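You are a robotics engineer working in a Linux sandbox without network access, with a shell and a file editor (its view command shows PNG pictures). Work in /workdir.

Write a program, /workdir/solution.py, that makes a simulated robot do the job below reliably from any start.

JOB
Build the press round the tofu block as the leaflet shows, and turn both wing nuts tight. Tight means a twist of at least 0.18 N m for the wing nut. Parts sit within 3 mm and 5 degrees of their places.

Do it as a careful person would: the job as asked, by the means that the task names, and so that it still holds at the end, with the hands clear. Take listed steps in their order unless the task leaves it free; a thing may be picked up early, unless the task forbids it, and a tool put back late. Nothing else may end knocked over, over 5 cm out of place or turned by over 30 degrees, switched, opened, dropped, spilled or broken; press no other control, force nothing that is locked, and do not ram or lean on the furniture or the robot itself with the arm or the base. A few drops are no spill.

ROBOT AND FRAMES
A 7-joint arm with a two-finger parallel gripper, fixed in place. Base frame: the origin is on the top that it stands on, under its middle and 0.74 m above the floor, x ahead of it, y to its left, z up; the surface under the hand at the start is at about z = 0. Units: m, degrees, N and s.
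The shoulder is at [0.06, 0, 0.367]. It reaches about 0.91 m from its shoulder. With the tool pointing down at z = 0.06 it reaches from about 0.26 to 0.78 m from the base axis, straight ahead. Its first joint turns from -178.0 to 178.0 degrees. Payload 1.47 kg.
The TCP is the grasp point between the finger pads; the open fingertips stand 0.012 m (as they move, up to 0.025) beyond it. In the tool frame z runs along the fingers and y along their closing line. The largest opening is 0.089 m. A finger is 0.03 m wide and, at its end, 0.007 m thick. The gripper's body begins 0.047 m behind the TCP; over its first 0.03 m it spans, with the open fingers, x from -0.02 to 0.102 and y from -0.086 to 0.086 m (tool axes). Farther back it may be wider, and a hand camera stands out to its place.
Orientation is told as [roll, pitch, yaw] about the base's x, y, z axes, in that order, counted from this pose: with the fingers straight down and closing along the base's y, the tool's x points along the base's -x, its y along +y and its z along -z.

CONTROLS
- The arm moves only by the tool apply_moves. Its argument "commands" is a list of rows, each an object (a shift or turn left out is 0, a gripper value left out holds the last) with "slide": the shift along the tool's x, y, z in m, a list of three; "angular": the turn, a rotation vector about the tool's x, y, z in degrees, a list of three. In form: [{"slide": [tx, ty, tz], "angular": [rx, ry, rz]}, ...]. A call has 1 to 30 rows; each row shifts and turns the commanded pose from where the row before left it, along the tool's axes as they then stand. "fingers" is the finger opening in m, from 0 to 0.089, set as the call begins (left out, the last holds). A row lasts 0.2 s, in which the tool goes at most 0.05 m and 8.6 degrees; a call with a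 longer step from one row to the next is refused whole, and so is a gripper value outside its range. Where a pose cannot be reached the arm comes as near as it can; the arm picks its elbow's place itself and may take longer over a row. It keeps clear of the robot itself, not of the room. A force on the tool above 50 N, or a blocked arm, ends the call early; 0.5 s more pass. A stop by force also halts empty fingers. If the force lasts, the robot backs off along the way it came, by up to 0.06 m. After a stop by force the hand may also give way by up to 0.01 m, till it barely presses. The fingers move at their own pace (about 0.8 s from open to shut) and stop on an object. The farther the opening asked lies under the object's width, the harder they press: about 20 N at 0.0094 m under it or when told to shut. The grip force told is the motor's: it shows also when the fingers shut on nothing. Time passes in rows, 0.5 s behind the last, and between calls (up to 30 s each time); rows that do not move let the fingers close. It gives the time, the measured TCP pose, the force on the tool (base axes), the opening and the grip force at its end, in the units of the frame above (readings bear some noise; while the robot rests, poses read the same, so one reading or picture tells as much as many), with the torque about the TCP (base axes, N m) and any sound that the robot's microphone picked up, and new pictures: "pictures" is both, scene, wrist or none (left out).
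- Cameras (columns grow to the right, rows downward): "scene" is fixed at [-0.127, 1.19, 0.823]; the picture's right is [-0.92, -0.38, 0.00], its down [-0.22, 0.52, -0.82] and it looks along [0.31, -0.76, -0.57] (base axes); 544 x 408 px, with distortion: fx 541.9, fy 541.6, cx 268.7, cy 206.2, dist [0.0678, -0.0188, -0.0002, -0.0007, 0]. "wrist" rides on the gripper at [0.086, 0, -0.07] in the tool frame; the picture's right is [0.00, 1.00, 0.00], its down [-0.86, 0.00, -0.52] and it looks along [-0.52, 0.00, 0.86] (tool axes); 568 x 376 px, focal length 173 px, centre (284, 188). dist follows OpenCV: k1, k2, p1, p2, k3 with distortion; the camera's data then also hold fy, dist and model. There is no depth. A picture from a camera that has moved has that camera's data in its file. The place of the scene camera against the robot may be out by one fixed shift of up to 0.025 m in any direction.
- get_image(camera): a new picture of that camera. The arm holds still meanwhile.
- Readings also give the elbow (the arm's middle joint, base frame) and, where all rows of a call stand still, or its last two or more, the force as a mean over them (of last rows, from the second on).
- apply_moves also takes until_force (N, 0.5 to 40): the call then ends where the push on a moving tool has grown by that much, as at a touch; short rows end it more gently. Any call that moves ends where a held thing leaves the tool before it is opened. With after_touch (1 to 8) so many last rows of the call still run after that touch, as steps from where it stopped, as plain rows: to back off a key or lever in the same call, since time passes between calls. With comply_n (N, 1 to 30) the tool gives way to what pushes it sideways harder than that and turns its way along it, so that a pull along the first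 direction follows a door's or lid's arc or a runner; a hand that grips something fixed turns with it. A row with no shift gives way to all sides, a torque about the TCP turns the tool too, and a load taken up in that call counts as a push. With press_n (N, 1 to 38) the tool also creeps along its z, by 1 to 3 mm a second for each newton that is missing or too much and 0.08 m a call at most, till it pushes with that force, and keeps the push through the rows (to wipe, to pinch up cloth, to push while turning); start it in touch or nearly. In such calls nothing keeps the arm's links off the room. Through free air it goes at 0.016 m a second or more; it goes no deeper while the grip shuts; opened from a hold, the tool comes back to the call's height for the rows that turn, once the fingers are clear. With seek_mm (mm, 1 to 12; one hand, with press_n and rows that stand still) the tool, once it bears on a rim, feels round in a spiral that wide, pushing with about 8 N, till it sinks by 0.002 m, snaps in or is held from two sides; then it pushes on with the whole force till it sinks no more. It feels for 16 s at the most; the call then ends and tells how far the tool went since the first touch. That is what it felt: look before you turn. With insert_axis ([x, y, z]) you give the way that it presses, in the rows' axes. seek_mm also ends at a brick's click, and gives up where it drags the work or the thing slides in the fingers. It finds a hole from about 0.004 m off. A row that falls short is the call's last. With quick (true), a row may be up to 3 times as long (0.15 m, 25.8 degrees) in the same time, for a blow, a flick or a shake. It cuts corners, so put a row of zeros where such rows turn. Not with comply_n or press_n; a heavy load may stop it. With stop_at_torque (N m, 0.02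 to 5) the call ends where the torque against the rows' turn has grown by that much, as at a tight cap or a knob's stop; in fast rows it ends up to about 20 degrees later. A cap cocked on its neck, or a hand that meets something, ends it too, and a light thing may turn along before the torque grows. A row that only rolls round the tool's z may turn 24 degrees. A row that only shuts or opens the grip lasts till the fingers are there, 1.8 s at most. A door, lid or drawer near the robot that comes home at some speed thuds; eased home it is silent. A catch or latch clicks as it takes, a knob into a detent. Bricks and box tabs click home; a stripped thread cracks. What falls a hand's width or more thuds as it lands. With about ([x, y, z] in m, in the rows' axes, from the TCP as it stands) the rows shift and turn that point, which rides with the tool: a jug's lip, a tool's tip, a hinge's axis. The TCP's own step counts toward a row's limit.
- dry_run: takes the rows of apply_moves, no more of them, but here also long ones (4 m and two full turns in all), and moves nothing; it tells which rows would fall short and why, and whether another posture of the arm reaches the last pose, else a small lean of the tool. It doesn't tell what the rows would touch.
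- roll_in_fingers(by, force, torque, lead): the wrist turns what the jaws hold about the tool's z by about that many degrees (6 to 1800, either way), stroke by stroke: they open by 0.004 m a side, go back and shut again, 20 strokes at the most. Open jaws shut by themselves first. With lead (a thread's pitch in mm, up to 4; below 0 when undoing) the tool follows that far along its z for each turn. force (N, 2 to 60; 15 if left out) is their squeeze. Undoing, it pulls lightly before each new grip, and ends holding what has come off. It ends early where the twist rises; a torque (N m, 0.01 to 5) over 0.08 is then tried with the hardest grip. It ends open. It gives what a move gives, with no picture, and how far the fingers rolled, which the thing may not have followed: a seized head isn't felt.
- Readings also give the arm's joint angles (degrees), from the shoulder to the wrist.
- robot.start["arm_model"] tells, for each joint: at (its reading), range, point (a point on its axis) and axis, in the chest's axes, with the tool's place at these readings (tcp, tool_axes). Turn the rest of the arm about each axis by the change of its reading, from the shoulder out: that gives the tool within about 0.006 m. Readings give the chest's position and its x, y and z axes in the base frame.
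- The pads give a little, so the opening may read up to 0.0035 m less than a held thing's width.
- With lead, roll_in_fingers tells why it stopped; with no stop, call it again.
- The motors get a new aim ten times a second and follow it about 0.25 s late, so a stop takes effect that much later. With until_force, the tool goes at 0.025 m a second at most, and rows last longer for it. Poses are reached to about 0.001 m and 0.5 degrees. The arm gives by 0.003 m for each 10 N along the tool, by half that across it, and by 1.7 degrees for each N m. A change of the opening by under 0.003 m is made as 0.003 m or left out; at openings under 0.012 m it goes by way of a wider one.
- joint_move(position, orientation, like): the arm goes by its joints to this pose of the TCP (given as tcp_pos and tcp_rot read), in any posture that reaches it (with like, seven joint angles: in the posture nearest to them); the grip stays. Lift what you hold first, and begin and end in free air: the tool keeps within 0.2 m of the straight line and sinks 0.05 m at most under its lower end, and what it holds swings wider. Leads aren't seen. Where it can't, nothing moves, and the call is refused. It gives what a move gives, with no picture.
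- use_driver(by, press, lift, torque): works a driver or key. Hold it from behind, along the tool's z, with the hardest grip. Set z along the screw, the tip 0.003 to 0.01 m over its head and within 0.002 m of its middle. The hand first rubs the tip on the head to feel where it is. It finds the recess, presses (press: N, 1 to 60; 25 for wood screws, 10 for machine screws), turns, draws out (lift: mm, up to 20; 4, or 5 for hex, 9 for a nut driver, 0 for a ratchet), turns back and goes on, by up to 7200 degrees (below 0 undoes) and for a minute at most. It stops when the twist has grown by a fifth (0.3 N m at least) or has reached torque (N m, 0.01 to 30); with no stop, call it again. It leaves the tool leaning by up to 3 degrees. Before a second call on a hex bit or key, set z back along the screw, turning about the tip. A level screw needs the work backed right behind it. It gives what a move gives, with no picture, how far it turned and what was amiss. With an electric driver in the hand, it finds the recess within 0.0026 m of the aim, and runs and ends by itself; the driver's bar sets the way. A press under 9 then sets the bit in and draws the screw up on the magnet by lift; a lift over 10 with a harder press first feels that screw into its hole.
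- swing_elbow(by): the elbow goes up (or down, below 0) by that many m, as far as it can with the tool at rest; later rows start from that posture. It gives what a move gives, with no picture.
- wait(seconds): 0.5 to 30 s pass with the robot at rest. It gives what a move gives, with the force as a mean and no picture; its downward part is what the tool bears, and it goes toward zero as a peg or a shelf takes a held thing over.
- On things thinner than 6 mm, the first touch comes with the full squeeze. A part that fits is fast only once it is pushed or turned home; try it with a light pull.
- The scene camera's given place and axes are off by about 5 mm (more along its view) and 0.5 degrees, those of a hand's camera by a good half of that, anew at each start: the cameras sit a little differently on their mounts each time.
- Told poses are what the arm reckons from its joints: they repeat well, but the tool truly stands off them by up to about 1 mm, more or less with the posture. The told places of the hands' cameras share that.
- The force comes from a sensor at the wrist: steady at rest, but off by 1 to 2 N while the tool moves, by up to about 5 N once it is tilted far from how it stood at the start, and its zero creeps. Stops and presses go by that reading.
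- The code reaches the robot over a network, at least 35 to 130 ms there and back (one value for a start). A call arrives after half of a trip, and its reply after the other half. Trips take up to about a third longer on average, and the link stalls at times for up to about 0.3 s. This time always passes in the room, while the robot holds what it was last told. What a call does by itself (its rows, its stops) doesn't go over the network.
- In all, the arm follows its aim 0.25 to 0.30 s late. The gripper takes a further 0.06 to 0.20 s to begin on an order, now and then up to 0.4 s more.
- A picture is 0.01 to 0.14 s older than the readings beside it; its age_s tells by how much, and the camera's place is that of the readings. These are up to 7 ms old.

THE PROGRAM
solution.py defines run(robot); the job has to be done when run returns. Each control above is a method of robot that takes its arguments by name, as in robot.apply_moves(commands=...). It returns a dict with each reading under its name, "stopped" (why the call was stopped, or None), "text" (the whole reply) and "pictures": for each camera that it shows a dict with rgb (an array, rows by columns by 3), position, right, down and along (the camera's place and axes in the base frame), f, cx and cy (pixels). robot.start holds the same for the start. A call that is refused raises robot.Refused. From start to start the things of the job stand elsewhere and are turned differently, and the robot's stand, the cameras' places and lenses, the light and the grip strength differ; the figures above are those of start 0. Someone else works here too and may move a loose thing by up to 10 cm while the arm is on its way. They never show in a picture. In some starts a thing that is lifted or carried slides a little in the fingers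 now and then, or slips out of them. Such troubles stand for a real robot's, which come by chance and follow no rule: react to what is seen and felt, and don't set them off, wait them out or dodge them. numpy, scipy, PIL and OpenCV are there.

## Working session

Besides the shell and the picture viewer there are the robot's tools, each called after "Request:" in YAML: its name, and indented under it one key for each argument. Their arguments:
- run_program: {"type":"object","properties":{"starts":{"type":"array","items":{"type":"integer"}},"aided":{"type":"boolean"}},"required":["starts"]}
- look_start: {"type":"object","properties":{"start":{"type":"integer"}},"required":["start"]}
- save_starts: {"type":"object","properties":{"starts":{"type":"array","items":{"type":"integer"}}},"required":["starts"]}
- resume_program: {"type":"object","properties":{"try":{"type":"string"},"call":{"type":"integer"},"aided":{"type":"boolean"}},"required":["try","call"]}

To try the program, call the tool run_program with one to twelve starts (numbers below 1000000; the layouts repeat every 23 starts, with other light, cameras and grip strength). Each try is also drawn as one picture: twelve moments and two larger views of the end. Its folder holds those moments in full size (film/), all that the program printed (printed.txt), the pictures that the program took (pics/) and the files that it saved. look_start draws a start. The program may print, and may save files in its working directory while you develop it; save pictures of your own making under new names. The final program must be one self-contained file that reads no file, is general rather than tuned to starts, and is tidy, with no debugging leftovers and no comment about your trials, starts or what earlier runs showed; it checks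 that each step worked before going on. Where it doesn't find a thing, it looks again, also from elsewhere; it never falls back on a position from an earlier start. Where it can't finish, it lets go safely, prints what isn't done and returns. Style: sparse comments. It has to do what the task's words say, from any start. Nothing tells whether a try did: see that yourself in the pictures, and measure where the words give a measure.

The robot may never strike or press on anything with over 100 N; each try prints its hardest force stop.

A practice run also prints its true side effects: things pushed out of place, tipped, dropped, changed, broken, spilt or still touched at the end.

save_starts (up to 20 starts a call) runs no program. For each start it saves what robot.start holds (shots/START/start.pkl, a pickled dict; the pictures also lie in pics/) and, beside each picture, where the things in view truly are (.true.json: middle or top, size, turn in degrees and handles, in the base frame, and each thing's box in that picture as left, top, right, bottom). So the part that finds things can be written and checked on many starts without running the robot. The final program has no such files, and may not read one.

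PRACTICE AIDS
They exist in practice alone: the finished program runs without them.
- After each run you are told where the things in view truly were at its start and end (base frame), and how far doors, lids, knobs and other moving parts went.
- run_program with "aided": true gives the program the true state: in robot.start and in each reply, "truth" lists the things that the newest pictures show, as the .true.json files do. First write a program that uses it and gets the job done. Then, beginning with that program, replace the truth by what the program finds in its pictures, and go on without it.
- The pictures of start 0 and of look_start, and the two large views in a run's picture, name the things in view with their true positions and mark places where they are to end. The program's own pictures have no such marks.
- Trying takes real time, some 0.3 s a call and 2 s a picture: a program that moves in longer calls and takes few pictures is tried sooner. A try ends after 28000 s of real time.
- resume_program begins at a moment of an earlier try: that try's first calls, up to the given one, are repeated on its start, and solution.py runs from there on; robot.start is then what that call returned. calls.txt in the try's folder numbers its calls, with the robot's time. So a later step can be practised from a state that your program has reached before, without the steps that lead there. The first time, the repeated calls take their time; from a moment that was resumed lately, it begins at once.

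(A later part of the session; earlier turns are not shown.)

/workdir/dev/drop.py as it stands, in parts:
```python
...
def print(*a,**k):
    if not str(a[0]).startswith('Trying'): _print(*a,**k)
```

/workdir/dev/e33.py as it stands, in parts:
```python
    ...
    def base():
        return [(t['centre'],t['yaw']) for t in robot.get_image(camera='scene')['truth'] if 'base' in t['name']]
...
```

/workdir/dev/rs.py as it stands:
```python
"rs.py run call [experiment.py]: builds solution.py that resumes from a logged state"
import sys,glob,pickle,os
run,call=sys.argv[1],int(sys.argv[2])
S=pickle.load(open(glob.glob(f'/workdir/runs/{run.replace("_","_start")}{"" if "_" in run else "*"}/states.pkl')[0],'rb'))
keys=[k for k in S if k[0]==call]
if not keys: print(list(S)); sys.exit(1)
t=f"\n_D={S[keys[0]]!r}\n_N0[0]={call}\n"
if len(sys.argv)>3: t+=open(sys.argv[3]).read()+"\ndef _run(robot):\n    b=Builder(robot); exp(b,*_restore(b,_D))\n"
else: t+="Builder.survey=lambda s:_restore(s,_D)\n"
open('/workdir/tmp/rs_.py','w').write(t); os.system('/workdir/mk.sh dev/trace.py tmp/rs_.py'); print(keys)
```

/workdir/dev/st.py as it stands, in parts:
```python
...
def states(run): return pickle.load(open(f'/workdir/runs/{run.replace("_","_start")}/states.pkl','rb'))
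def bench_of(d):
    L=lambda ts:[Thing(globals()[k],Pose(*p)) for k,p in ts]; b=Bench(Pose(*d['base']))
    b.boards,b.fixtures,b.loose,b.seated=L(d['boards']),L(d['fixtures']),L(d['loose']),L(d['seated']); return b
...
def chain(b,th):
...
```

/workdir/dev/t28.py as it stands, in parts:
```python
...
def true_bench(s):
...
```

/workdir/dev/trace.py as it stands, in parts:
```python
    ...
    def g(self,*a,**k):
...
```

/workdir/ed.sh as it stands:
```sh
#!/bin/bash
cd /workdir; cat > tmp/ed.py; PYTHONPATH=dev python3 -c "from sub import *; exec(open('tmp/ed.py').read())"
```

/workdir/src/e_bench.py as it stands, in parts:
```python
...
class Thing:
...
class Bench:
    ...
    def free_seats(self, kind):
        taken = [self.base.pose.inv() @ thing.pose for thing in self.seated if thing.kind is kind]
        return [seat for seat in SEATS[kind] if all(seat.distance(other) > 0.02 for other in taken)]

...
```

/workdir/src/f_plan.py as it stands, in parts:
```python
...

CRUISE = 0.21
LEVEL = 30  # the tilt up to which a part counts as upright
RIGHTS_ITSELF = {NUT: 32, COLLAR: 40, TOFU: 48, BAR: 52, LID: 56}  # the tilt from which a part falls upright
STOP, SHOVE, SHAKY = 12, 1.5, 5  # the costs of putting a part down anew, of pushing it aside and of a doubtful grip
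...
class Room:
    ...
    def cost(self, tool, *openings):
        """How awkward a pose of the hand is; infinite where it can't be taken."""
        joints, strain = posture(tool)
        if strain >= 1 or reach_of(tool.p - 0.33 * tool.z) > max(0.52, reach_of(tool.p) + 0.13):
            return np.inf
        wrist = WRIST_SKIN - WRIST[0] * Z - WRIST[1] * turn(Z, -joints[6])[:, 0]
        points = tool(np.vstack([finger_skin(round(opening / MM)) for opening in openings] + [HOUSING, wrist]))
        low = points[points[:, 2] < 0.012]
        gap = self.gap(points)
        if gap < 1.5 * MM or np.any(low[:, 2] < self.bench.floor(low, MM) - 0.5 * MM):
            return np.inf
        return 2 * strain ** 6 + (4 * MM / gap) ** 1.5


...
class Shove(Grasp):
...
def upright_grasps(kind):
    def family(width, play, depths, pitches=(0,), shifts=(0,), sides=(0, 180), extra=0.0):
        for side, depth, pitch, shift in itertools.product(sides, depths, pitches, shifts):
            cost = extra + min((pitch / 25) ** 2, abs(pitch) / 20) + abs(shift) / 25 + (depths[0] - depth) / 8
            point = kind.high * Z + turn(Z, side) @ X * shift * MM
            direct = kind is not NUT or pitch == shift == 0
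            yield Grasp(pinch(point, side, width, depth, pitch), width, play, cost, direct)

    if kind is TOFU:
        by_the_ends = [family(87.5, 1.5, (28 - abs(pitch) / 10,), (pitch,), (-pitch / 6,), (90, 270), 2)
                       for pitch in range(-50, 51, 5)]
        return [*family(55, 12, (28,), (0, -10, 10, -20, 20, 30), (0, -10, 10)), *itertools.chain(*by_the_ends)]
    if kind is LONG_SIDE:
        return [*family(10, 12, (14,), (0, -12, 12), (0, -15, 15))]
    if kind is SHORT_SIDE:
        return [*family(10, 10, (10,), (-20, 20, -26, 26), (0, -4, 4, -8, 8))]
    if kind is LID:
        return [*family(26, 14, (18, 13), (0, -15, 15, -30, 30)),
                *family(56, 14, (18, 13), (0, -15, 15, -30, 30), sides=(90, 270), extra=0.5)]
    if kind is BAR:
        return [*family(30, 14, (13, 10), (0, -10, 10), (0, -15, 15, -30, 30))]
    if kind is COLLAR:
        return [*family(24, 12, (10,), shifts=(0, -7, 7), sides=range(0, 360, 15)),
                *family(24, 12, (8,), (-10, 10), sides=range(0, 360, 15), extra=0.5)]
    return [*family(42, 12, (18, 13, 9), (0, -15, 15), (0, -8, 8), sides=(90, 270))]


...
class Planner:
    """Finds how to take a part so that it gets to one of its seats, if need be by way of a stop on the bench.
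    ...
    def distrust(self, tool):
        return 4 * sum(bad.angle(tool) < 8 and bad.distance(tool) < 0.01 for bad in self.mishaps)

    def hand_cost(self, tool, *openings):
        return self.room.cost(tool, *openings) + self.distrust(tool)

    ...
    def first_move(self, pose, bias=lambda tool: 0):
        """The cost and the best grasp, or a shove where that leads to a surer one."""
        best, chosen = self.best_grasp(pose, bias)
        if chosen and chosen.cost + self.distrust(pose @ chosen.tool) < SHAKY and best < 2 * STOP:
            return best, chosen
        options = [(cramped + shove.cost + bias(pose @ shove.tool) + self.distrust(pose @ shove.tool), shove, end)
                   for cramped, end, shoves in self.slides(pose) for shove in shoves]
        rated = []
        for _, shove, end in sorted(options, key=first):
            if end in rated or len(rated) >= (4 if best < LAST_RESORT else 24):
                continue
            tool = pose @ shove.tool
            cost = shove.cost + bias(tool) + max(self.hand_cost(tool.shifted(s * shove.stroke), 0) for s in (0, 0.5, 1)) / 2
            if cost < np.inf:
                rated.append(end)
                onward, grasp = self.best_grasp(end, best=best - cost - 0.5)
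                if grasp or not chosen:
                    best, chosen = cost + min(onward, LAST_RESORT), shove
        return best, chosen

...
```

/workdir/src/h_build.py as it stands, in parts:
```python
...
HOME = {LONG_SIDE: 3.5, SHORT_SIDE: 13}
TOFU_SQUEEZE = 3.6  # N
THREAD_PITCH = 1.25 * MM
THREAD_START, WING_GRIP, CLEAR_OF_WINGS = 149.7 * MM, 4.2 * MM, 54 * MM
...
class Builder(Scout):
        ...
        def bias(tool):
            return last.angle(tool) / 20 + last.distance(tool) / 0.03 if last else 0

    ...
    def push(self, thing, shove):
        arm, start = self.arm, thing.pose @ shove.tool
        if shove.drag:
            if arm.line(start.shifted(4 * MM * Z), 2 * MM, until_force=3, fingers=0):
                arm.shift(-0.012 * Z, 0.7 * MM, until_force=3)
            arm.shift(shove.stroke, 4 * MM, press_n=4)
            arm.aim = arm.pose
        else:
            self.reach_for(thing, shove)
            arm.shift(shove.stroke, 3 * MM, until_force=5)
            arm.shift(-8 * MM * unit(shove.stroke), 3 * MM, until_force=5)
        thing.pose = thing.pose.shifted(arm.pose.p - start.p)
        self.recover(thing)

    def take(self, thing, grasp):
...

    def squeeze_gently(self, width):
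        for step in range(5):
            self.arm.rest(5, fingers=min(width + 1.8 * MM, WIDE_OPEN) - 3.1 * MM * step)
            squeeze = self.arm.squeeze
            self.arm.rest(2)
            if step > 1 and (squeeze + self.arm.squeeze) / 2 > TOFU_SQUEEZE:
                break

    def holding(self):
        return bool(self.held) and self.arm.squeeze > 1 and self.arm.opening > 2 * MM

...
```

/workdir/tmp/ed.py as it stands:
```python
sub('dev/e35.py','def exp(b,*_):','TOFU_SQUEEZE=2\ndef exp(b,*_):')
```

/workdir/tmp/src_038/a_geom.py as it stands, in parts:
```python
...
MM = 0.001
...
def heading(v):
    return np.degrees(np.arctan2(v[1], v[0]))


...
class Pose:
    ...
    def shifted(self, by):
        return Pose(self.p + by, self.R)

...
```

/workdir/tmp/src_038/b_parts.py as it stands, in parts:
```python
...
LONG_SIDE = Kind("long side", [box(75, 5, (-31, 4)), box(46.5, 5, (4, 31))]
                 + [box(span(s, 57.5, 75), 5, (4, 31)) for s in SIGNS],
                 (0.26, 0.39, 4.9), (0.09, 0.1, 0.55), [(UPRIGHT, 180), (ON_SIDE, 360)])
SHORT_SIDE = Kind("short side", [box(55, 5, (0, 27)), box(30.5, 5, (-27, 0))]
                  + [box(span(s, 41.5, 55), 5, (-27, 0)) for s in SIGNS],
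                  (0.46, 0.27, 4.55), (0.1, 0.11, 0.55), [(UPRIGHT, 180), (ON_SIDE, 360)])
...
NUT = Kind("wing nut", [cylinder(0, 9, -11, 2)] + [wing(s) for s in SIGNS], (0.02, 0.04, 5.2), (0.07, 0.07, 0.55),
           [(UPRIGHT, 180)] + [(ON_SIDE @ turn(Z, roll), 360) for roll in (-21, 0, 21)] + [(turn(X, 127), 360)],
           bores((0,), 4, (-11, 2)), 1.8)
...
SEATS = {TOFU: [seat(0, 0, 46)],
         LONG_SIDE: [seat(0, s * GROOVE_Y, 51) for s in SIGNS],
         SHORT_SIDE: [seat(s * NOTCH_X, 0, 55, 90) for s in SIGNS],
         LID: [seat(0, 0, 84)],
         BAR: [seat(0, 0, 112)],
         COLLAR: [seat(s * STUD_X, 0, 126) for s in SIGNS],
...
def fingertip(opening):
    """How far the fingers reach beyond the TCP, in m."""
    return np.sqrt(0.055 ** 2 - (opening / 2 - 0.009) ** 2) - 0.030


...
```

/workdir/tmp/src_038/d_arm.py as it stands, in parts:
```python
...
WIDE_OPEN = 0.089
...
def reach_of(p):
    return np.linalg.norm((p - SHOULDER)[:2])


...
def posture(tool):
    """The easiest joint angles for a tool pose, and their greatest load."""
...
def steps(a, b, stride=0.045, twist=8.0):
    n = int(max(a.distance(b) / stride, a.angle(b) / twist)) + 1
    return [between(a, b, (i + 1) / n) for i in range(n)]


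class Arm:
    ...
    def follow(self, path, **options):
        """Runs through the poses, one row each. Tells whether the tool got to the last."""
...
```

```bash
cd /workdir; cat runs/048_*/res.txt | sort | cut -c1-110 | grep -E '^(D|C|A)' | head -50
```

```text
A 0 -0.9 57:0.7 54:1.4 52:2.4 | 52:2.2 52:2.5 52:2.1 (1 t0 88x56) call 128
A 0 0.0 57:0.0 54:1.1! 51:2.3 | 51:1.7 51:2.0 51:2.3 (-0 t0 88x56) call 396
A 0 0.4 57:0.4 54:1.8! 51:2.7 | 51:2.5 51:2.5 51:2.4 (0 t0 88x56) call 80
A 0 0.8 57:0.1 54:1.6 52:2.4 | 52:2.3 52:1.9 52:2.0 (0 t0 88x56) call 238
A 0 1.0 57:0.2 54:1.2 51:2.9 | 51:2.6 51:2.5 51:2.4 (0 t0 88x56) call 118
A 10 -0.2 57:0.5 53:1.4 51:3.2 | 51:2.2 51:2.8 51:2.4 (-0 t0 88x56) call 386
A 10 -0.8 57:0.4 54:1.6 51:3.3 | 51:2.3 51:3.2 51:2.8 (1 t0 88x56) call 166
A 10 0.9 57:0.1 55:0.1! 51:2.8 | 51:2.2 51:2.5 51:2.3 (0 t0 88x56) call 317
A 20 -0.7 57:0.4 53:1.7 51:2.9 | 51:2.5 51:2.9 51:2.6 (0 t0 88x56) call 307
A 20 0.2 57:0.1 54:1.2 51:3.3 | 51:2.9 51:2.5 51:2.3 (1 t0 88x56) call 80
A 20 0.6 57:0.0 62:0.9! 51:3.1 | 50:3.1 50:3.1 50:2.6 (0 t0 88x56) call 228
A 20 0.7 57:0.0 54:1.5 52:2.9 | 52:1.8 52:2.1 52:2.4 (1 t1 88x56) call 176
C 0 0 86:0.8 78:11.8 81:2.6 | 80:2.2 80:1.9 80:2.4 (0 t0 88x56) call 192
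C 0 0 86:0.9 83:2.2 80:2.7 | 80:2.0 80:2.0 80:2.1 (1 t0 88x56) call 412
C 0 0 86:0.9! 83:2.3 80:2.7 | 80:2.1 80:1.9 80:2.5 (0 t0 88x56) call 323
C 0 0 86:1.1 84:2.0 81:2.8 | 80:1.9 80:2.3 80:2.6 (1 t0 88x56) call 254
C 0 0 87:1.2 83:1.4! 80:3.4 | 80:2.0 80:2.3 80:2.2 (-0 t0 88x56) call 182
C 10 0 86:0.1 83:1.6 81:3.5 | 81:2.3 81:2.1 81:1.8 (1 t0 88x56) call 96
C 10 0 86:1.1 84:1.6 81:2.8 | 80:1.4 80:2.6 80:2.3 (0 t0 88x56) call 144
C 10 0 87:1.6 84:1.8 81:3.3! | 80:2.6 80:2.2 80:1.8 (1 t0 88x56) call 134
C 20 0 86:1.4 83:1.5 81:2.5 | 81:1.9 81:2.4 81:1.6 (1 t0 88x56) call 333
C 20 0 87:0.8 83:2.1 81:3.9 | 80:2.5 80:2.1 80:2.2 (1 t0 88x56) call 244
C 20 0 87:1.1 82:2.3 81:3.3 | 80:1.8 80:2.1 80:1.6 (2 t1 88x56) call 402
C x the hand didn't get there (stopped in row 5: the force on th
D 0 -1.0 57:1.0 53:0.9 51:2.1 49:4.0 | 49:4.1 49:4.7 49:4.1 (1 t0 88x56) call 370
D 0 0.3 57:0.0 55:0.1! 51:1.7 49:4.2 | 49:4.5 49:4.4 49:3.9 (2 t0 88x56) call 301
D 0 0.7 57:0.1 53:0.8! 51:3.3 49:5.0 | 49:4.1 49:3.8 49:4.4 (1 t0 88x56) call 449
D 10 0.3 57:0.1 54:1.1 52:2.8 49:3.4 | 49:3.6 49:3.7 49:3.9 (2 t0 88x56) call 459
D 20 -0.3 57:0.2 53:1.0 51:2.3 49:4.5 | 49:4.3 49:4.8 49:4.5 (2 t0 88x56) call 291
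D 20 -0.4 57:0.3 53:2.0 51:1.4 49:4.9 | 49:4.7 49:4.7 49:4.6 (3 t0 88x56) call 466
D 20 0.7 57:0.7 54:0.9 52:2.1 49:4.1 | 49:3.7 49:3.7 49:4.6 (2 t0 88x56) call 380
D 20 0.8 57:0.0 54:1.0 52:1.8 49:4.5 | 49:4.0 49:4.2 49:3.9 (2 t0 88x56) call 476
```

```bash
cd /workdir; ./ed.sh <<'E'
cut('h_build','    def squeeze_gently','    def holding','''    def squeeze_gently(self, width):
        """Shuts in small steps. The hand rises as the fingertips advance, so that they don't press the block down."""
        arm, openings = self.arm, min(width + 1.8 * MM, WIDE_OPEN - GRIP_STEP) - GRIP_STEP * np.arange(4)
        for opening, lift in zip(openings, [0, *(np.diff(fingertip(openings)) + 0.3 * MM)]):
            arm.follow([arm.aim.shifted(lift * Z)] * 6, fingers=opening)

''')
sub('h_build','TOFU_SQUEEZE = 3.6  # N\n','GRIP_STEP = 3.1 * MM\n')
E
sed -n '/def squeeze_gently/,/def check_grip/p' src/h_build.py; dev/lg.sh 040_7 113 135 230; grep -h "near the robot" runs/040_start7/*.txt | head -3 | cut -c1-600
```

```text
    def squeeze_gently(self, width):
        """Shuts in small steps. The hand rises as the fingertips advance, so that they don't press the block down."""
        arm, openings = self.arm, min(width + 1.8 * MM, WIDE_OPEN - GRIP_STEP) - GRIP_STEP * np.arange(4)
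        for opening, lift in zip(openings, [0, *(np.diff(fingertip(openings)) + 0.3 * MM)]):
            arm.follow([arm.aim.shifted(lift * Z)] * 6, fingers=opening)

    def holding(self):
        return bool(self.held) and self.arm.squeeze > 1 and self.arm.opening > 2 * MM

    def check_grip(self):
m 113 1 [0 0 0] {fingers: 0.022} [374.1 -217.4 92.9] [0.0,0.0,89.7] w 22.0 g 0.0 F [-0.1,-0.2,-0.1] T [0.03,-0.01,0.02] 
m 114 4 [0.1 0 -35] {} [372.9 -217.3 128.1] [0.0,0.0,89.7] w 22.0 g 0.1 F [0.1,-0.4,0.0] T [0.07,0.02,0.01] 
= confirm 0.9032 [0.3 -36 50.5] rpy [0.1 0.4 179.9] TRUE d [0.3 -0 -0.7] yaw -90.0 tilt 0 v30
> mount_part long side call 115
> find long side call 115
> attempt long side [195.5 67.3 40.9] rpy [-0 0 -90.7] call 115
> approach long side [195.5 67.3 40.9] rpy [-0 0 -90.7]  call 115
> travel [233.4 105.1 210] rpy [-180 -0 89.3] [195.7 82.3 96.9] rpy [-180 -0 89.3] [195.7 82.3 82.8] rpy [-180 -0 89.3] call 115
m 116 6 [0.2 0 -81.9] {} [373 -217.6 209.7] [0.0,0.0,89.7] w 22.0 g 0.1 F [-0.1,-0.6,-0.3] T [0.08,-0.02,0.01] 
j 117 [246 113 210] [-26 -14 49 148 -164 -42 102] [-2 -0 2 0 1 -0 -1] w 22.0 g 0.1 
m 118 1 [-8 -12.9 0] {} [233.7 105.4 209.7] [-0.1,0.0,-90.8] w 22.0 g 0.1 F [0.0,-0.1,0.4] T [0.02,0.0,0.02] 
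m 119 4 [-23.3 -37.3 53.1] {fingers: 0.022} [195.3 82.4 157] [-0.2,0.0,-90.8] w 22.0 g 0.1 F [-0.1,-0.6,-0.2] T [0.11,-0.01,0.01] 
= recognise 0.8925 long side [195.3 67.6 41] rpy [0 -0 -90.7] TRUE d [-0.7 0.6 -0] yaw -91.0 tilt 0 v31
m 121 10 [0.3 -0.3 47.9] {uf: 6} [194.9 82.7 122.9] [-0.1,0.0,-90.8] w 22.0 g 0.1 F [0.1,-0.4,0.0] T [0.05,0.01,0.01] stopped in row 9: the arm was blocked (arm near the robots 
! approach Failed("the hand didnt get there (stopped in row 9: the arm was blocked (arm near the robots body); the commanded pose is now the measured one)")
! attempt Failed("the hand didnt get there (stopped in row 9: the arm was blocked (arm near the robots body); the commanded pose is now the measured one)")
> recover long side [195.3 67.6 41] rpy [0 -0 -90.7] call 121
m 122 6 [23.8 37.5 -87.2] {} [232.9 105.5 210.7] [-0.1,0.0,-90.8] w 22.0 g 0.0 F [0.0,-0.5,0.0] T [0.08,0.0,0.01] 
m 123 1 [0 0 0] {fingers: 0.089} [232.8 105.5 210.3] [-0.1,0.0,-90.8] w 88.8 g 0.0 F [0.0,-0.3,-0.1] T [0.04,0.0,0.01] 
> look_round [0.1953 0.0676 0.041] call 123
> look_at [0.1953 0.0676 0.041] -80 call 123
> travel [227 138.5 250] rpy [180 0 -53.4] call 123
j 124 [244 152 250] [-6 -12 40 141 -170 -49 -100] [3 1 -2 -0 -1 0 1] w 88.8 g 0.0 
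m 125 1 [1.2 21.8 0] {} [227 138.1 249.4] [0.0,-0.2,126.5] w 88.8 g 0.0 F [0.2,-0.8,0.0] T [0.11,0.02,0.01] 
> look_at [0.1953 0.0676 0.041] 80 call 126
> travel [271 50.4 250] rpy [180 0 106.6] call 126
j 127 [280 52 250] [-49 -21 50 144 -160 -52 60] [-1 -1 0 0 1 -0 -1] w 88.8 g 0.0 
m 128 1 [0.5 -9.1 0] {} [270.6 50.7 249.9] [0.1,0.0,-73.6] w 88.8 g 0.0 F [-0.4,-0.3,0.0] T [0.05,-0.05,0.02] 
short side [345.6 66 37] rpy [-0 -0 -90.6]
short side [420.9 64.4 37] rpy [-0 -0 -90.7]
lid [213.4 -548.9 29.9] rpy [-0 0 144.8]
bar [448.6 -551.3 18.3] rpy [-0 4.4 16.4]
collar [285.8 -396.8 16] rpy [-0 -0 3.5]
collar [271 -694.3 16.2] rpy [-0.7 -1 4.6]
wing nut [297 -465.5 19.1] rpy [88.1 0.9 92.7]
wing nut [319.7 -679.5 19.6] rpy [87 -1.6 18.3]
long side [195.2 67.5 40.9] rpy [0.1 -0.1 89.4]
> find long side call 129
> attempt long side [195.2 67.5 40.9] rpy [0.1 -0.1 89.4] call 129
> approach long side [195.2 67.5 40.9] rpy [0.1 -0.1 89.4]  call 129
> travel [243.2 111.5 197.2] rpy [179.9 0.1 -90.6] [195.5 82.5 97] rpy [179.9 0.1 -90.6] [195.5 82.5 82.8] rpy [179.9 0.1 -90.6] call 129
j 130 [260 122 197] [-36 -8 63 145 -169 -39 -72] [3 1 -3 0 -1 0 1] w 88.8 g 0.0 
m 131 1 [10.5 16.9 0] {} [243.5 111.1 197] [-0.1,-0.1,89.6] w 88.8 g 0.1 F [0.1,-0.4,0.0] T [0.06,0.02,0.02] 
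m 132 4 [29.6 47.3 40.3] {fingers: 0.022} [195 81.6 156.9] [0.0,-0.1,89.5] w 22.0 g 0.0 F [0.1,-0.5,0.2] T [0.07,0.02,0.02] 
= recognise 0.9119 long side [195.9 67.5 41] rpy [-0 -0 89.3] TRUE d [-0.1 0.5 0] yaw -91.0 tilt 0 v34
m 134 10 [-0.1 -0.6 48] {uf: 6} [196.4 82.2 116.1] [0.0,-0.1,89.6] w 22.0 g 0.1 F [0.0,-0.3,0.0] T [0.04,0.01,0.01] 
! approach Failed("the hand didnt get there (out of reach)")
! attempt Failed("the hand didnt get there (out of reach)")
> recover long side [195.9 67.5 41] rpy [-0 -0 89.3] call 134
m 135 6 [-23.5 -38.1 -93.8] {} [234.2 105.6 210.6] [0.0,-0.1,89.5] w 22.0 g 0.1 F [0.0,-0.4,-0.2] T [0.06,0.0,0.01] 
     m 121 10 [ 0.3 -0.3 47.9] {'until_force': 6} t 230.6 [194.9  82.7 122.9] [-0.1, 0.0, -90.8] w 22.0 g 0.1 F [0.1, -0.4, 0.0] T [0.05, 0.01, 0.01] stopped in row 9: the arm was blocked (arm near the robot's 
  ! approach Failed("the hand didn't get there (stopped in row 9: the arm was blocked (arm near the robot's body); the commanded pose is now the measured one)")
 ! attempt Failed("the hand didn't get there (stopped in row 9: the arm was blocked (arm near the robot's body); the commanded pose is now the measured one)")
```

```bash
cd /workdir; ls runs/040_start7 runs/040_start7/film; cat dev/t30.py dev/t28.py
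```

```text
runs/040_start7:
calls.txt
film
film.png
log.txt
pics
printed.txt
solution.py
states.pkl
views.pkl

runs/040_start7/film:
00_0s.png
01_29s.png
02_62s.png
03_119s.png
04_151s.png
05_189s.png
06_264s.png
07_335s.png
08_471s.png
09_614s.png
10_826s.png
11_1007s.png
from t28 import *
for s in map(int,sys.argv[1:]):
    b=true_bench(s)
    for k in SEATS:
        for th in [t for t in b.loose if t.kind is k]:
            if k is TOFU or th.pose.tilt>45: print(s,k.name[-4:],round(th.pose.tilt),chain(b,th))
            b.loose.remove(th); b.seated.append(Thing(k,b.base.pose@b.free_seats(k)[0]))
from st import *
def true_bench(s):
    d=data(s); P=lambda t,z=None:Pose([*t['centre'][:2],t['centre'][2] if z is None else z],turn(Z,t['yaw']))
    b=Bench(P(truths(d,BASE)[0],0))
    b.boards=[Thing(k,P(truths(d,k)[0],0)) for k in BOARDS]
    b.fixtures+=[Thing(HOLDERS,b.boards[0].pose),Thing(LEAFLET,P(truths(d,LEAFLET)[0],0))]
    for k in SEATS:
        for t in truths(d,k):
            p=P(t)
            if t['tilt']>5: p=p@Pose(R=turn(X,t['tilt'])@turn(Z,-20 if k is NUT and t['tilt']>45 else 0))
            b.loose.append(Thing(k,p))
    return b
def edge(b,th):
    pts=th.pose(th.kind.surface); o=[]
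    for k,p in b.boards+[b.base]:
        l=np.abs(p.inv()(pts))[:,:2]-k.pieces[0].max(0)[:2]; o.append(np.linalg.norm(np.maximum(l,0),axis=1).min())
    return min(o)*1000
if __name__=='__main__':
  for s in range(23):
    b=true_bench(s); out=[]
    for th in b.loose:
        if th.kind is TOFU:
            c,g=Planner(b,th).best_grasp(th.pose); out.append(f'tofu x{th.pose.p[0]*1000:.0f} c{c:.1f} lean {g and np.degrees(np.arcsin(abs(g.tool.y[2]))):.0f}')
        elif th.kind in(NUT,COLLAR):
            if th.pose.tilt>5 or edge(b,th)>0: out.append(f"{th.kind.name[-3:]} t{th.pose.tilt:.0f}"+(f" e{edge(b,th):.0f}" if b.floor(th.pose.p)==0 else ''))
        elif th.pose.tilt>1: out.append(f'{th.kind.name} t{th.pose.tilt:.0f}')
    print(s,' | '.join(out))
```

Request:
look_start:
  start: 7

```text
clock: 0.0
tcp_pos: [0.4624, 0.0184, 0.3]
tcp_rot: [0.0, 0.0, 0.0]
ft_force: [0.0, 0.0, 0.0]
ft_torque: [0.0, 0.0, 0.0]
gripper_width: 0.0888
gripper_force: 0.1
joint angles: [70.6, -25.1, -62.3, 132.2, -25.0, 62.5, -157.1]
elbow: [0.0701, -0.112, 0.6428]
chest position: [-0.0001, 0.0001, 0.3671]
chest axes: [[1.0, 0.0004, 0.0], [-0.0004, 1.0, 0.0], [0.0, 0.0, 1.0]]
pictures: runs/049_start7/pics/000_scene.png, runs/049_start7/pics/000_wrist.png
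```

View /workdir/runs/040_start7/film/06_264s.png

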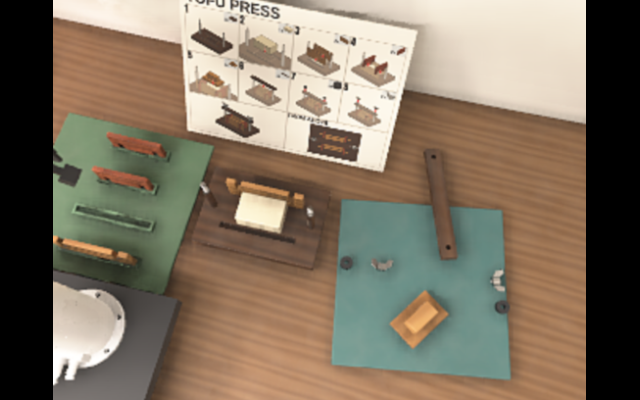

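```bash
cd /workdir/dev; export OMP_NUM_THREADS=1 OPENBLAS_NUM_THREADS=1; cat v.py | head -30; cat > t43.py <<'E'
from t28 import *
for s in range(23):
    b=true_bench(s); out=[]
    for th in b.loose:
        if reach_of(th.pose.p)<0.22: out.append(f'{th.kind.name} {(th.pose.p[:2]*1000).round()} y{heading(th.pose.x):.0f}')
    for k in (NUT,):
        for seat in SEATS[k]:
            p=(b.base.pose@seat).p
            if reach_of(p)<0.25: out.append(f'stud {(p[:2]*1000).round()}')
    print(s,*out,sep=' | ')
E
python3 t43.py
```

```text
import sys,glob,pickle,json
exec(''.join(open(f).read() for f in sorted(glob.glob('/workdir/src/*.py'))))
from u import load,loadpic,tile
np.set_printoptions(suppress=True,linewidth=200,precision=4)
def draw(view,items,scale=3,crop=None,others=(),gamma=0.7):
    im=cv2.resize((255*(view.rgb[:,:,::-1]/255.)**gamma).astype(np.uint8)*1,None,fx=scale,fy=scale,interpolation=cv2.INTER_CUBIC)
    cs,_=cv2.findContours(cv2.resize(view.clear,None,fx=scale,fy=scale),cv2.RETR_LIST,cv2.CHAIN_APPROX_SIMPLE); cv2.drawContours(im,cs,-1,(255,128,0),1)
    allp=[]
    for solid,pose in items:
        e=Edges(view,solid,pose,[o for o in list(items)+list(others) if o[1] is not pose],2)
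        for p,a in zip(e.pixels,e.agreement()):
            q=(p+0.5)*scale-0.5; allp.append(q)
            cv2.circle(im,tuple((q*16).astype(int)),20,(0,int(255*a),int(255*(1-a))),-1,cv2.LINE_AA,4)
    if crop and allp:
        c=(np.min(allp,0)+np.max(allp,0))/2; im=cv2.getRectSubPix(im,(crop,crop) if np.isscalar(crop) else crop,tuple(c.round()))
    return im
def show(p): return f"{(p.p*1000).round(1)} rpy {Rotation.from_matrix(p.R).as_euler('xyz',degrees=True).round(1)}"
def data(s):
    return pickle.load(open(sorted(glob.glob(f'/workdir/runs/*_start{s}/data.pkl'))[-1],'rb'))
def told(c):
    U,_,V=np.linalg.svd(np.stack([c['right'],c['down'],c['along']],1)); return Pose(c['position'],U@V)
def cal(s):
    c=pickle.load(open('/workdir/dev/cal.pkl','rb'))[s]; return Pose(c[0],c[1]),Pose(c[2],c[3])
def views(s,tag,d=None):
    d=d or data(s); B,seat=cal(s)
    return [View(x['pic'],told(x['pic'])@seat,Pose(x['p'],x['R']),x['w']) for x in d['D'] if x['tag'] in ([tag] if isinstance(tag,str) else tag)]
NAMES={'tofu':'tofu block','lid':'press lid','bar':'press bar','collar':'black collar','nut':'wing nut','long side':'long mould side','short side':'short mould side','base':'tofu press base','green':'green board','teal':'teal board','leaflet':'tofu press leaflet'}
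BOARDS=[RACK,BOARD]
KINDS={BASE:['tofu press base'],BOARDS[0]:['green board'],BOARDS[1]:['teal board'],LEAFLET:['tofu press leaflet'],TOFU:['tofu block'],LONG_SIDE:['long mould side'],SHORT_SIDE:['short mould side'],LID:['press lid'],BAR:['press bar'],COLLAR:['black collar'],NUT:['wing nut']}
def truths(d,k): return [t for n in KINDS[k] for t in d['truth'][n]]
0 | tofu [218. -55.] y-90 | stud [244.  88.]
1 | tofu [204.   1.] y-94 | lid [ 193. -144.] y-94 | wing nut [271.  -8.] y-97
2 | tofu [264. -31.] y27 | lid [ 123. -186.] y-102
3 | lid [223. -20.] y-92
4 | tofu [214.  67.] y-91 | lid [211. -78.] y-91 | collar [272.  15.] y148
5
6 | tofu [226.  61.] y-104 | lid [ 218. -100.] y-90
7 | long side [196.  67.] y-91
8 | tofu [214.  39.] y-89
9 | tofu [227.  89.] y175 | lid [ 210. -121.] y-87 | collar [268. -64.] y9
10 | tofu [236. -48.] y123 | stud [240. 152.]
11 | tofu [237.  62.] y129 | lid [220. -90.] y-80
12 | tofu [208. 104.] y-89 | lid [235. -77.] y34
13 | tofu [196.  33.] y-90 | lid [ 229. -131.] y-8
14 | tofu [ 175. -169.] y152
15
16 | tofu [251.  20.] y42 | lid [ 237. -107.] y100
17 | tofu [199.  -9.] y-90
18 | tofu [212.  50.] y-92 | lid [ 233. -118.] y0 | collar [272.  -7.] y-92
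19
20 | tofu [201.  37.] y-89 | lid [ 223. -126.] y-127 | collar [267.  -6.] y47
21 | collar [255.  13.] y48
22 | tofu [274. -19.] y29 | lid [ 197. -124.] y-110
```

```bash
cd /workdir; grep -E "recognise|> push|! approach|> take|> put_down|DROP" runs/040_start7/log.txt | cut -c1-170 | sed -n 8,36p
```

```text
  ! approach Failed("the hand didn't get there (stopped in row 9: the arm was blocked (arm near the robot's body); the commanded pose is now the measured one)")
   = recognise 0.9119 long side [195.9  67.5  41. ] rpy [-0.  -0.  89.3]  TRUE d [-0.1  0.5  0. ] yaw -91.0 tilt 0 v34
  ! approach Failed("the hand didn't get there (out of reach)")
   = recognise 0.8902 long side [195.2  67.8  41. ] rpy [-0.   0.  89.2]  TRUE d [-0.8  0.8 -0. ] yaw -91.0 tilt 0 v37
  ! approach Failed("the hand didn't get there (out of reach)")
   = recognise 0.9154 long side [195.6  67.6  41. ] rpy [-0.  -0.  89.3]  TRUE d [-0.4  0.6  0. ] yaw -91.0 tilt 0 v40
  ! approach Failed("the hand didn't get there (stopped in row 9: the arm was blocked (arm near the robot's body); the commanded pose is now the measured one)")
   = recognise 0.8285 long side [195.4  67.3  41. ] rpy [ 0.   0.  89.3]  TRUE d [-0.6  0.3 -0. ] yaw -91.0 tilt 0 v43
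   = recognise 0.837 long side [195.5  67.2  40.9] rpy [-0.  -0.  89.4]  TRUE d [-0.5  0.2 -0.1] yaw -91.0 tilt 0 v44
   = recognise 0.8526 long side [195.5  67.2  41. ] rpy [-0.   0.  89.4]  TRUE d [-0.5  0.2 -0. ] yaw -91.0 tilt 0 v45
   = recognise 0.8502 long side [195.6  67.2  41. ] rpy [-0.   0.  89.4]  TRUE d [-0.4  0.2  0. ] yaw -91.0 tilt 0 v46
  > push long side [195.6  67.2  41. ] rpy [-0.   0.  89.4] . call 182
   = recognise 0.7954 long side [195.7  68.2  41. ] rpy [-0.   0.  89.7]  TRUE d [-0.3  0.2 -0. ] yaw -90.0 tilt 0 v49
   = recognise 0.7474 long side [195.9  68.1  40.8] rpy [-0.   0.  89.6]  TRUE d [-0.1  0.1 -0.2] yaw -90.0 tilt 0 v50
  > push long side [195.9  68.1  40.8] rpy [-0.   0.  89.6] . call 200
   = recognise 0.8286 long side [196.   68.2  40.9] rpy [-0.   0.  89.6]  TRUE d [-0.   0.2 -0.1] yaw -90.0 tilt 0 v53
   = recognise 0.824 long side [195.9  68.1  40.9] rpy [ 0.   0.  89.5]  TRUE d [-0.1  0.1 -0.1] yaw -90.0 tilt 0 v54
  > push long side [195.9  68.1  40.9] rpy [ 0.   0.  89.5] . call 218
   = recognise 0.8144 long side [195.8  68.3  41. ] rpy [-0.   0.  89.6]  TRUE d [-0.2  0.3 -0. ] yaw -90.0 tilt 0 v57
   = recognise 0.7753 long side [195.9  68.2  40.9] rpy [-0.   0.  89.6]  TRUE d [-0.1  0.2 -0.1] yaw -90.0 tilt 0 v58
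  > push long side [195.9  68.2  40.9] rpy [-0.   0.  89.6] . call 236
   = recognise 0.8392 long side [196.2  68.5  40.9] rpy [ 0.   0.  89.6]  TRUE d [ 0.2  0.5 -0.1] yaw -90.0 tilt 0 v61
   = recognise 0.7563 long side [196.   68.   40.9] rpy [ 0.   0.  89.5]  TRUE d [ 0.   0.  -0.1] yaw -90.0 tilt 0 v62
  > push long side [196.   68.   40.9] rpy [ 0.   0.  89.5] . call 254
   = recognise 0.8395 long side [195.9  68.2  41. ] rpy [ 0.   0.  89.6]  TRUE d [-0.1  0.2 -0. ] yaw -90.0 tilt 0 v65
   = recognise 0.8009 long side [195.9  68.1  40.8] rpy [-0.   0.  89.6]  TRUE d [-0.1  0.1 -0.2] yaw -90.0 tilt 0 v66
  > push long side [195.9  68.1  40.8] rpy [-0.   0.  89.6] . call 272
   = recognise 0.8134 long side [196.   68.1  41. ] rpy [-0.   0.  89.6]  TRUE d [-0.   0.1 -0. ] yaw -90.0 tilt 0 v69
   = recognise 0.8073 long side [196.   68.2  40.9] rpy [ 0.   0.  89.5]  TRUE d [ 0.   0.2 -0.1] yaw -90.0 tilt 0 v70
```

```bash
cd /workdir; export OMP_NUM_THREADS=1 OPENBLAS_NUM_THREADS=1; cat > dev/t44.py <<'E'
from t28 import *
for s in map(int,sys.argv[1:]):
    b=true_bench(s)
    for k in SEATS:
        for th in sorted([t for t in b.loose if t.kind is k],key=lambda t:-reach_of(t.pose.p)):
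            if reach_of(th.pose.p)<0.2:
                P=Planner(b,th); c,g=P.first_move(th.pose); t=th.pose@g.tool; q=posture(t)
                print(s,k.name[:4],(t.p*1000).round(),f'r{reach_of(t.p-0.15*t.z)*1000:.0f}',q[0].round(),round(q[1],2),chain(b,th))
            b.loose.remove(th); b.seated.append(Thing(k,b.base.pose@b.free_seats(k)[0]))
E
cd dev; python3 t44.py 0 1 2 3 4 6 7 8 9 10 11 12 13 16 17 18 20 22
```

```text
0 tofu [217. -55.  32.] r203 [  16.   37.  -41.  150. -131.  -24.  110.] 0.95 5.2 D w88 c2.5 slant 15 (0.3s)
1 tofu [203.   1.  32.] r182 [ -27.   34.   38.  154.  127.  -21. -114.] 0.95 4.6 D w88 c2.5 slant 15 (0.2s)
1 lid [ 193. -144.   53.] r196 [ -43.   17.  -20.  158. -133.   -8.   76.] 0.95 2.7 D w56 c0.5 slant 0 (0.2s)
2 lid [ 123. -186.   57.] r196 [-79.  17.  23. 158. 133.  -9. -88.] 0.95 2.1 D w26 c0.0 slant 0 (0.1s)
3 lid [223. -20.  57.] r164 [ -4.  14.  12. 163. 142.  -5. -42.] 0.95 2.5 D w26 c0.0 slant 0 (0.1s)
4 tofu [214.  67.  31.] r179 [ 19.  23.  17. 159. 132.  -5. -96.] 0.95 4.4 D w88 c2.1 slant 5 (0.2s)
4 lid [211. -78.  53.] r170 [ -32.   15.  -11.  162. -140.   -4.   98.] 0.95 2.6 D w56 c0.5 slant 0 (0.1s)
6 tofu [228.  70.  40.] r199 [ 30.  25.  17. 155. 126. -15.  24.] 0.95 3.5 D w55 c0.6 slant 10 (0.3s)
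6 lid [ 218. -100.   53.] r187 [ -31.   16.  -17.  160. -135.   -7.   88.] 0.95 2.6 D w56 c0.5 slant 0 (0.2s)
7 long [196.  82.  83.] r159 [  69.    9.  -52.  165. -144.  -12.   72.] 0.95 3.7 D w10 c0.6 slant 0 (0.1s)
8 tofu [214.  39.  31.] r171 [  15.   22.   14.  160.  133.   -4. -106.] 0.95 4.3 D w88 c2.1 slant 5 (0.2s)
9 tofu [236.  88.  40.] r219 [  40.   30.  -31.  150. -126.  -22.  -38.] 0.95 3.6 D w55 c0.6 slant 10 (0.3s)
9 lid [ 210. -121.   53.] r193 [ -36.   17.  -19.  159. -134.   -7.   78.] 0.95 2.7 D w56 c0.5 slant 0 (0.2s)
10 tofu [229. -38.  40.] r213 [  -9.   36.  -29.  147. -128.  -31.  -30.] 0.95 3.6 D w55 c1.0 slant 20 (0.3s)
11 tofu [243.  55.  40.] r202 [  -1.   25.   -9.  155. -126.  -13.  -12.] 0.95 3.3 D w55 c0.6 slant 10 (0.3s)
11 lid [220. -90.  57.] r184 [-33.  15.  19. 160. 137.  -7. -72.] 0.95 2.5 D w26 c0.0 slant 0 (0.2s)
12 tofu [208. 104.  31.] r191 [ 25.  24.  22. 157. 130.  -7. -86.] 0.95 4.3 D w88 c2.1 slant 5 (0.2s)
12 lid [235. -77.  57.] r191 [ -18.   16.  -21.  159. -134.   -8.   62.] 0.95 2.2 D w26 c0.0 slant 0 (0.1s)
13 tofu [195.  33.  32.] r177 [ -17.   33.   38.  155.  129.  -19. -110.] 0.95 4.6 D w88 c2.5 slant 15 (0.2s)
16 tofu [242.  12.  40.] r225 [ -5.  37.  30. 144. 131. -33.  30.] 0.95 3.6 D w55 c1.0 slant 20 (0.3s)
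17 tofu [198.  -9.  32.] r177 [  22.   33.  -37.  155. -127.  -20.  114.] 0.95 4.6 D w88 c2.5 slant 15 (0.2s)
18 tofu [211.  50.  32.] r184 [  -6.   29.   34.  156.  128.  -14. -100.] 0.95 4.4 D w88 c2.2 slant 10 (0.2s)
20 tofu [200.  37.  32.] r170 [  -2.   27.   29.  159.  130.  -11. -106.] 0.95 4.5 D w88 c2.2 slant 10 (0.2s)
22 lid [ 197. -124.   53.] r185 [ -42.   16.  -16.  160. -135.   -6.   98.] 0.95 2.5 D w56 c0.5 slant 0 (0.1s)
```

```bash
cd /workdir; export OMP_NUM_THREADS=1 OPENBLAS_NUM_THREADS=1; ./ed.sh <<'E'
sub('f_plan',"        return 2 * strain ** 6 + (4 * MM / gap) ** 1.5\n","        return 2 * strain ** 6 + (4 * MM / gap) ** 1.5 + (CLOSE_IN / reach_of(tool.p - 0.15 * tool.z)) ** 12\n")
sub('f_plan',"CRUISE = 0.21\n","CRUISE = 0.21\nCLOSE_IN = 0.17  # the reach at which the hand gets in the way of the arm's own column\n")
sub('f_plan',"family(10, 12, (14,), (0, -12, 12), (0, -15, 15))","family(10, 12, (14,), (0, -12, 12, -24, 24), (0, -15, 15, -30, 30))")
sub('f_plan',"""        if chosen and chosen.cost + self.distrust(pose @ chosen.tool) < SHAKY and best < 2 * STOP:
            return best, chosen
""","""        sound = chosen and chosen.cost + self.distrust(pose @ chosen.tool) < SHAKY and best < 2 * STOP
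        if sound or (self.kind in (LONG_SIDE, SHORT_SIDE) and abs(pose.y[2]) < 0.1):
            return best, chosen
""")
sub('f_plan','''"""The cost and the best grasp, or a shove where that leads to a surer one."""''','''"""The cost and the best grasp, or a shove where that leads to a surer one and topples nothing."""''')
sub('f_plan',"""            cost = shove.cost + bias(tool) + max(self.hand_cost(tool.shifted(s * shove.stroke), 0) for s in (0, 0.5, 1)) / 2
""","""            strain = max(self.hand_cost(tool.shifted(share * shove.stroke), 0) for share in (0, 0.5, 1))
            cost = shove.cost + bias(tool) + strain / 2
""")
sub('h_build',"""        thing.pose = thing.pose.shifted(arm.pose.p - start.p)
""","""        thing.pose = thing.pose.shifted(arm.pose.p - start.p)
        self.mishaps.append(start)
""")
E
cd dev; python3 t44.py 1 3 4 7 8 11 13 20;  python3 rs.py 040_7 115
```

```text
1 tofu [203.   1.  32.] r182 [ -27.   34.   38.  154.  127.  -21. -114.] 0.95 5.0 D w88 c2.5 slant 15 (0.3s)
1 lid [ 193. -144.   53.] r196 [-52.  17.  20. 158. 133.  -8.  18.] 0.95 2.9 D w56 c0.5 slant 0 (0.2s)
3 lid [224. -20.  53.] r204 [  29.   34.  -45.  150. -133.  -28.  122.] 0.95 3.1 D w56 c0.9 slant 15 (0.1s)
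4 tofu [213.  67.  32.] r203 [ -14.   36.   41.  149.  133.  -23. -108.] 0.95 4.6 D w88 c2.5 slant 15 (0.2s)
4 lid [212. -78.  53.] r206 [  18.   35.  -48.  150. -136.  -27.  110.] 0.95 3.1 D w56 c0.9 slant 15 (0.1s)
7 long [197.  97.  83.] r167 [  72.   10.  -50.  163. -143.  -13.   76.] 0.95 5.1 D w10 c1.2 slant 0 (0.2s)
8 tofu [213.  39.  32.] r196 [ -19.   36.   40.  151.  129.  -23. -112.] 0.95 4.7 D w88 c2.5 slant 15 (0.2s)
11 tofu [243.  55.  40.] r202 [  -1.   25.   -9.  155. -126.  -13.  -12.] 0.95 3.5 D w55 c0.6 slant 10 (0.3s)
11 lid [220. -90.  57.] r184 [-33.  15.  19. 160. 137.  -7. -72.] 0.95 2.9 D w26 c0.0 slant 0 (0.2s)
13 tofu [195.  33.  33.] r189 [  35.   38.  -37.  151. -128.  -28.  128.] 0.95 5.1 D w88 c2.8 slant 20 (0.2s)
20 tofu [200.  37.  32.] r183 [ -17.   34.   39.  154.  129.  -20. -110.] 0.95 4.9 D w88 c2.5 slant 15 (0.2s)
[(115, 'mount_part'), (115, 'approach')]
```

```bash
cd /workdir/dev; export OMP_NUM_THREADS=1 OPENBLAS_NUM_THREADS=1; cat > t45.py <<'E'
from st import *
S=states('040_7'); b=bench_of(S[(115,'mount_part')]); th=[t for t in b.loose if t.kind is LONG_SIDE][0]
P=Planner(b,th)
for g in upright_grasps(LONG_SIDE):
    t=th.pose@g.tool; q=posture(t)
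    if t.p[1]>0.06: print((t.p*1000).round(),t.z.round(2),f'r{reach_of(t.p-0.15*t.z)*1000:.0f}',q[0] is not None and q[0].round(),round(q[1],2),round(g.cost,1),round(P.hand_cost(t,g.width,g.opening),1),round(P.best_seat(g)[0],1))
E
python3 t45.py
```

```text
[196.  67.  83.] [-0.  0. -1.] r151 [-11.   8.  51. 166. 147. -11. -16.] 0.95 0.0 inf 1.6
[196.  82.  83.] [-0.  0. -1.] r159 [ -5.   9.  50. 164. 145. -12. -10.] 0.95 0.6 4.3 1.6
[196.  97.  83.] [-0.  0. -1.] r167 [ -1.  10.  52. 163. 142. -13.  -2.] 0.95 1.2 2.9 1.5
[195.  65.  83.] [ 0.    0.21 -0.98] r139 [-64.  15.  81. 168. 152.  -7. -46.] 0.99 0.2 inf inf
[196.  80.  83.] [ 0.    0.21 -0.98] r144 [-58.  14.  81. 167. 152.  -7. -40.] 0.98 0.8 inf inf
[196.  95.  83.] [ 0.    0.21 -0.98] r150 [-51.  13.  81. 167. 151.  -6. -32.] 0.97 1.4 inf inf
[196.  70.  83.] [-0.   -0.21 -0.98] r169 [ 25.  15.  31. 161. 138. -22.   8.] 0.95 0.2 3.1 inf
[196.  85.  83.] [-0.   -0.21 -0.98] r179 [ 20.  18.  39. 159. 134. -24.  14.] 0.95 0.8 2.4 inf
[196. 100.  83.] [-0.   -0.21 -0.98] r189 [ 20.  20.  41. 157. 134. -26.  16.] 0.95 1.4 1.9 inf
[195.  63.  82.] [ 0.01  0.41 -0.91] r135 [-81.  30.  72. 166. 152. -10. -72.] 0.96 0.9 inf inf
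[196.  78.  82.] [ 0.01  0.41 -0.91] r136 [-77.  29.  74. 166. 151.  -8. -66.] 0.97 1.5 inf inf
[196.  93.  82.] [ 0.01  0.41 -0.91] r139 [-72.  28.  75. 167. 152.  -6. -60.] 0.97 2.1 inf inf
[196.  72.  82.] [-0.01 -0.41 -0.91] r190 [ 29.  28.  33. 153. 133. -36.  20.] 0.95 0.9 2.2 inf
[196.  87.  82.] [-0.01 -0.41 -0.91] r201 [ 30.  30.  34. 151. 134. -38.  20.] 0.95 1.5 1.8 inf
[196. 102.  82.] [-0.01 -0.41 -0.91] r213 [ 30.  31.  35. 148. 134. -39.  20.] 0.95 2.1 1.8 inf
[196.  67.  83.] [-0.  0. -1.] r151 [  64.    8.  -52.  166. -147.  -11.   70.] 0.95 0.0 inf 1.6
[196.  82.  83.] [-0.  0. -1.] r159 [  69.    9.  -52.  165. -144.  -12.   72.] 0.95 0.6 4.3 1.5
[196.  97.  83.] [-0.  0. -1.] r167 [  72.   10.  -50.  163. -143.  -13.   76.] 0.95 1.2 2.9 1.4
[196.  70.  83.] [-0.   -0.21 -0.98] r169 [  97.   25.  -66.  160. -143.  -21.   86.] 0.95 0.2 3.1 inf
[196.  85.  83.] [-0.   -0.21 -0.98] r179 [  98.   26.  -64.  157. -143.  -22.   90.] 0.95 0.8 2.4 inf
[196. 100.  83.] [-0.   -0.21 -0.98] r189 [ 100.   27.  -63.  156. -142.  -24.   92.] 0.95 1.4 1.9 inf
[195.  65.  83.] [ 0.    0.21 -0.98] r139 [ -57.   12.   45.  168. -150.   -7.   48.] 0.99 0.2 inf inf
[196.  80.  83.] [ 0.    0.21 -0.98] r144 [ -54.   12.   47.  168. -150.   -7.   54.] 0.99 0.8 inf inf
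[196.  95.  83.] [ 0.    0.21 -0.98] r150 [ -49.   12.   49.  167. -150.   -6.   60.] 0.97 1.4 inf inf
[196.  72.  82.] [-0.01 -0.41 -0.91] r190 [  16.   33.   47.  155.  123.  -42. -150.] 0.95 0.9 2.2 inf
[196.  87.  82.] [-0.01 -0.41 -0.91] r201 [  17.   35.   48.  152.  124.  -43. -150.] 0.95 1.5 1.8 inf
[196. 102.  82.] [-0.01 -0.41 -0.91] r213 [  21.   35.   46.  149.  127.  -44. -152.] 0.95 2.1 1.8 inf
[195.  63.  82.] [ 0.01  0.41 -0.91] r135 [ -72.   24.   35.  166. -147.  -10.   20.] 0.97 0.9 inf inf
[196.  78.  82.] [ 0.01  0.41 -0.91] r136 [ -73.   25.   41.  167. -148.   -8.   26.] 0.98 1.5 inf inf
[196.  93.  82.] [ 0.01  0.41 -0.91] r139 [ -72.   27.   45.  167. -149.   -5.   32.] 0.98 2.1 inf inf
```

```bash
cd /workdir; export OMP_NUM_THREADS=1 OPENBLAS_NUM_THREADS=1; ./ed.sh <<'E'
sub('f_plan',"        return [*family(10, 12, (14,), (0, -12, 12, -24, 24), (0, -15, 15, -30, 30))]\n","""        shifts = 0, -15, 15, -30, 30
        return [*family(10, 12, (14,), shifts=shifts), *family(10, 12, (11.5,), (-12, 12), shifts, extra=0.2)]
""")
E
cd dev; python3 t45.py | sed -n '1,3p;7,9p;13,22p'; python3 t44.py 7;  python3 rs.py 040_7 115
```

```text
[196.  67.  83.] [-0.  0. -1.] r151 [-11.   8.  51. 166. 147. -11. -16.] 0.95 0.0 inf 1.6
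[196.  82.  83.] [-0.  0. -1.] r159 [ -5.   9.  50. 164. 145. -12. -10.] 0.95 0.6 4.3 1.6
[196.  97.  83.] [-0.  0. -1.] r167 [ -1.  10.  52. 163. 142. -13.  -2.] 0.95 1.2 2.9 1.5
[195.  64.  85.] [ 0.    0.21 -0.98] r139 [-67.  15.  83. 167. 154.  -8. -48.] 0.98 0.4 inf 1.3
[196.  79.  85.] [ 0.    0.21 -0.98] r144 [ -55.   11.   51.  167. -154.   -7. -120.] 0.98 1.0 inf 1.4
[196.  94.  85.] [ 0.    0.21 -0.98] r150 [ -50.   11.   51.  167. -152.   -7. -116.] 0.97 1.6 inf 1.5
[196.  70.  85.] [-0.   -0.21 -0.98] r170 [  98.   24.  -67.  159. -145.  -21.   88.] 0.95 0.4 3.0 1.3
[196.  85.  85.] [-0.   -0.21 -0.98] r179 [ 100.   26.  -65.  158. -143.  -23.   90.] 0.95 1.0 2.3 1.3
[196. 100.  85.] [-0.   -0.21 -0.98] r189 [ 100.   27.  -63.  155. -143.  -24.   94.] 0.95 1.6 1.9 1.2
[195.  64.  85.] [ 0.    0.21 -0.98] r139 [ -59.   11.   46.  168. -150.   -8.   48.] 0.99 0.4 inf 1.5
[196.  79.  85.] [ 0.    0.21 -0.98] r144 [ -55.   11.   49.  168. -150.   -7.   54.] 0.99 1.0 inf 1.6
[196.  94.  85.] [ 0.    0.21 -0.98] r150 [ -50.   11.   50.  167. -150.   -7.   60.] 0.98 1.6 inf 1.6
7 long [196.  85.  85.] r179 [  99.   26.  -65.  157. -143.  -23.   90.] 0.95 4.4 D w10 c1.0 slant 12 (0.1s)
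[(115, 'mount_part'), (115, 'approach')]
```

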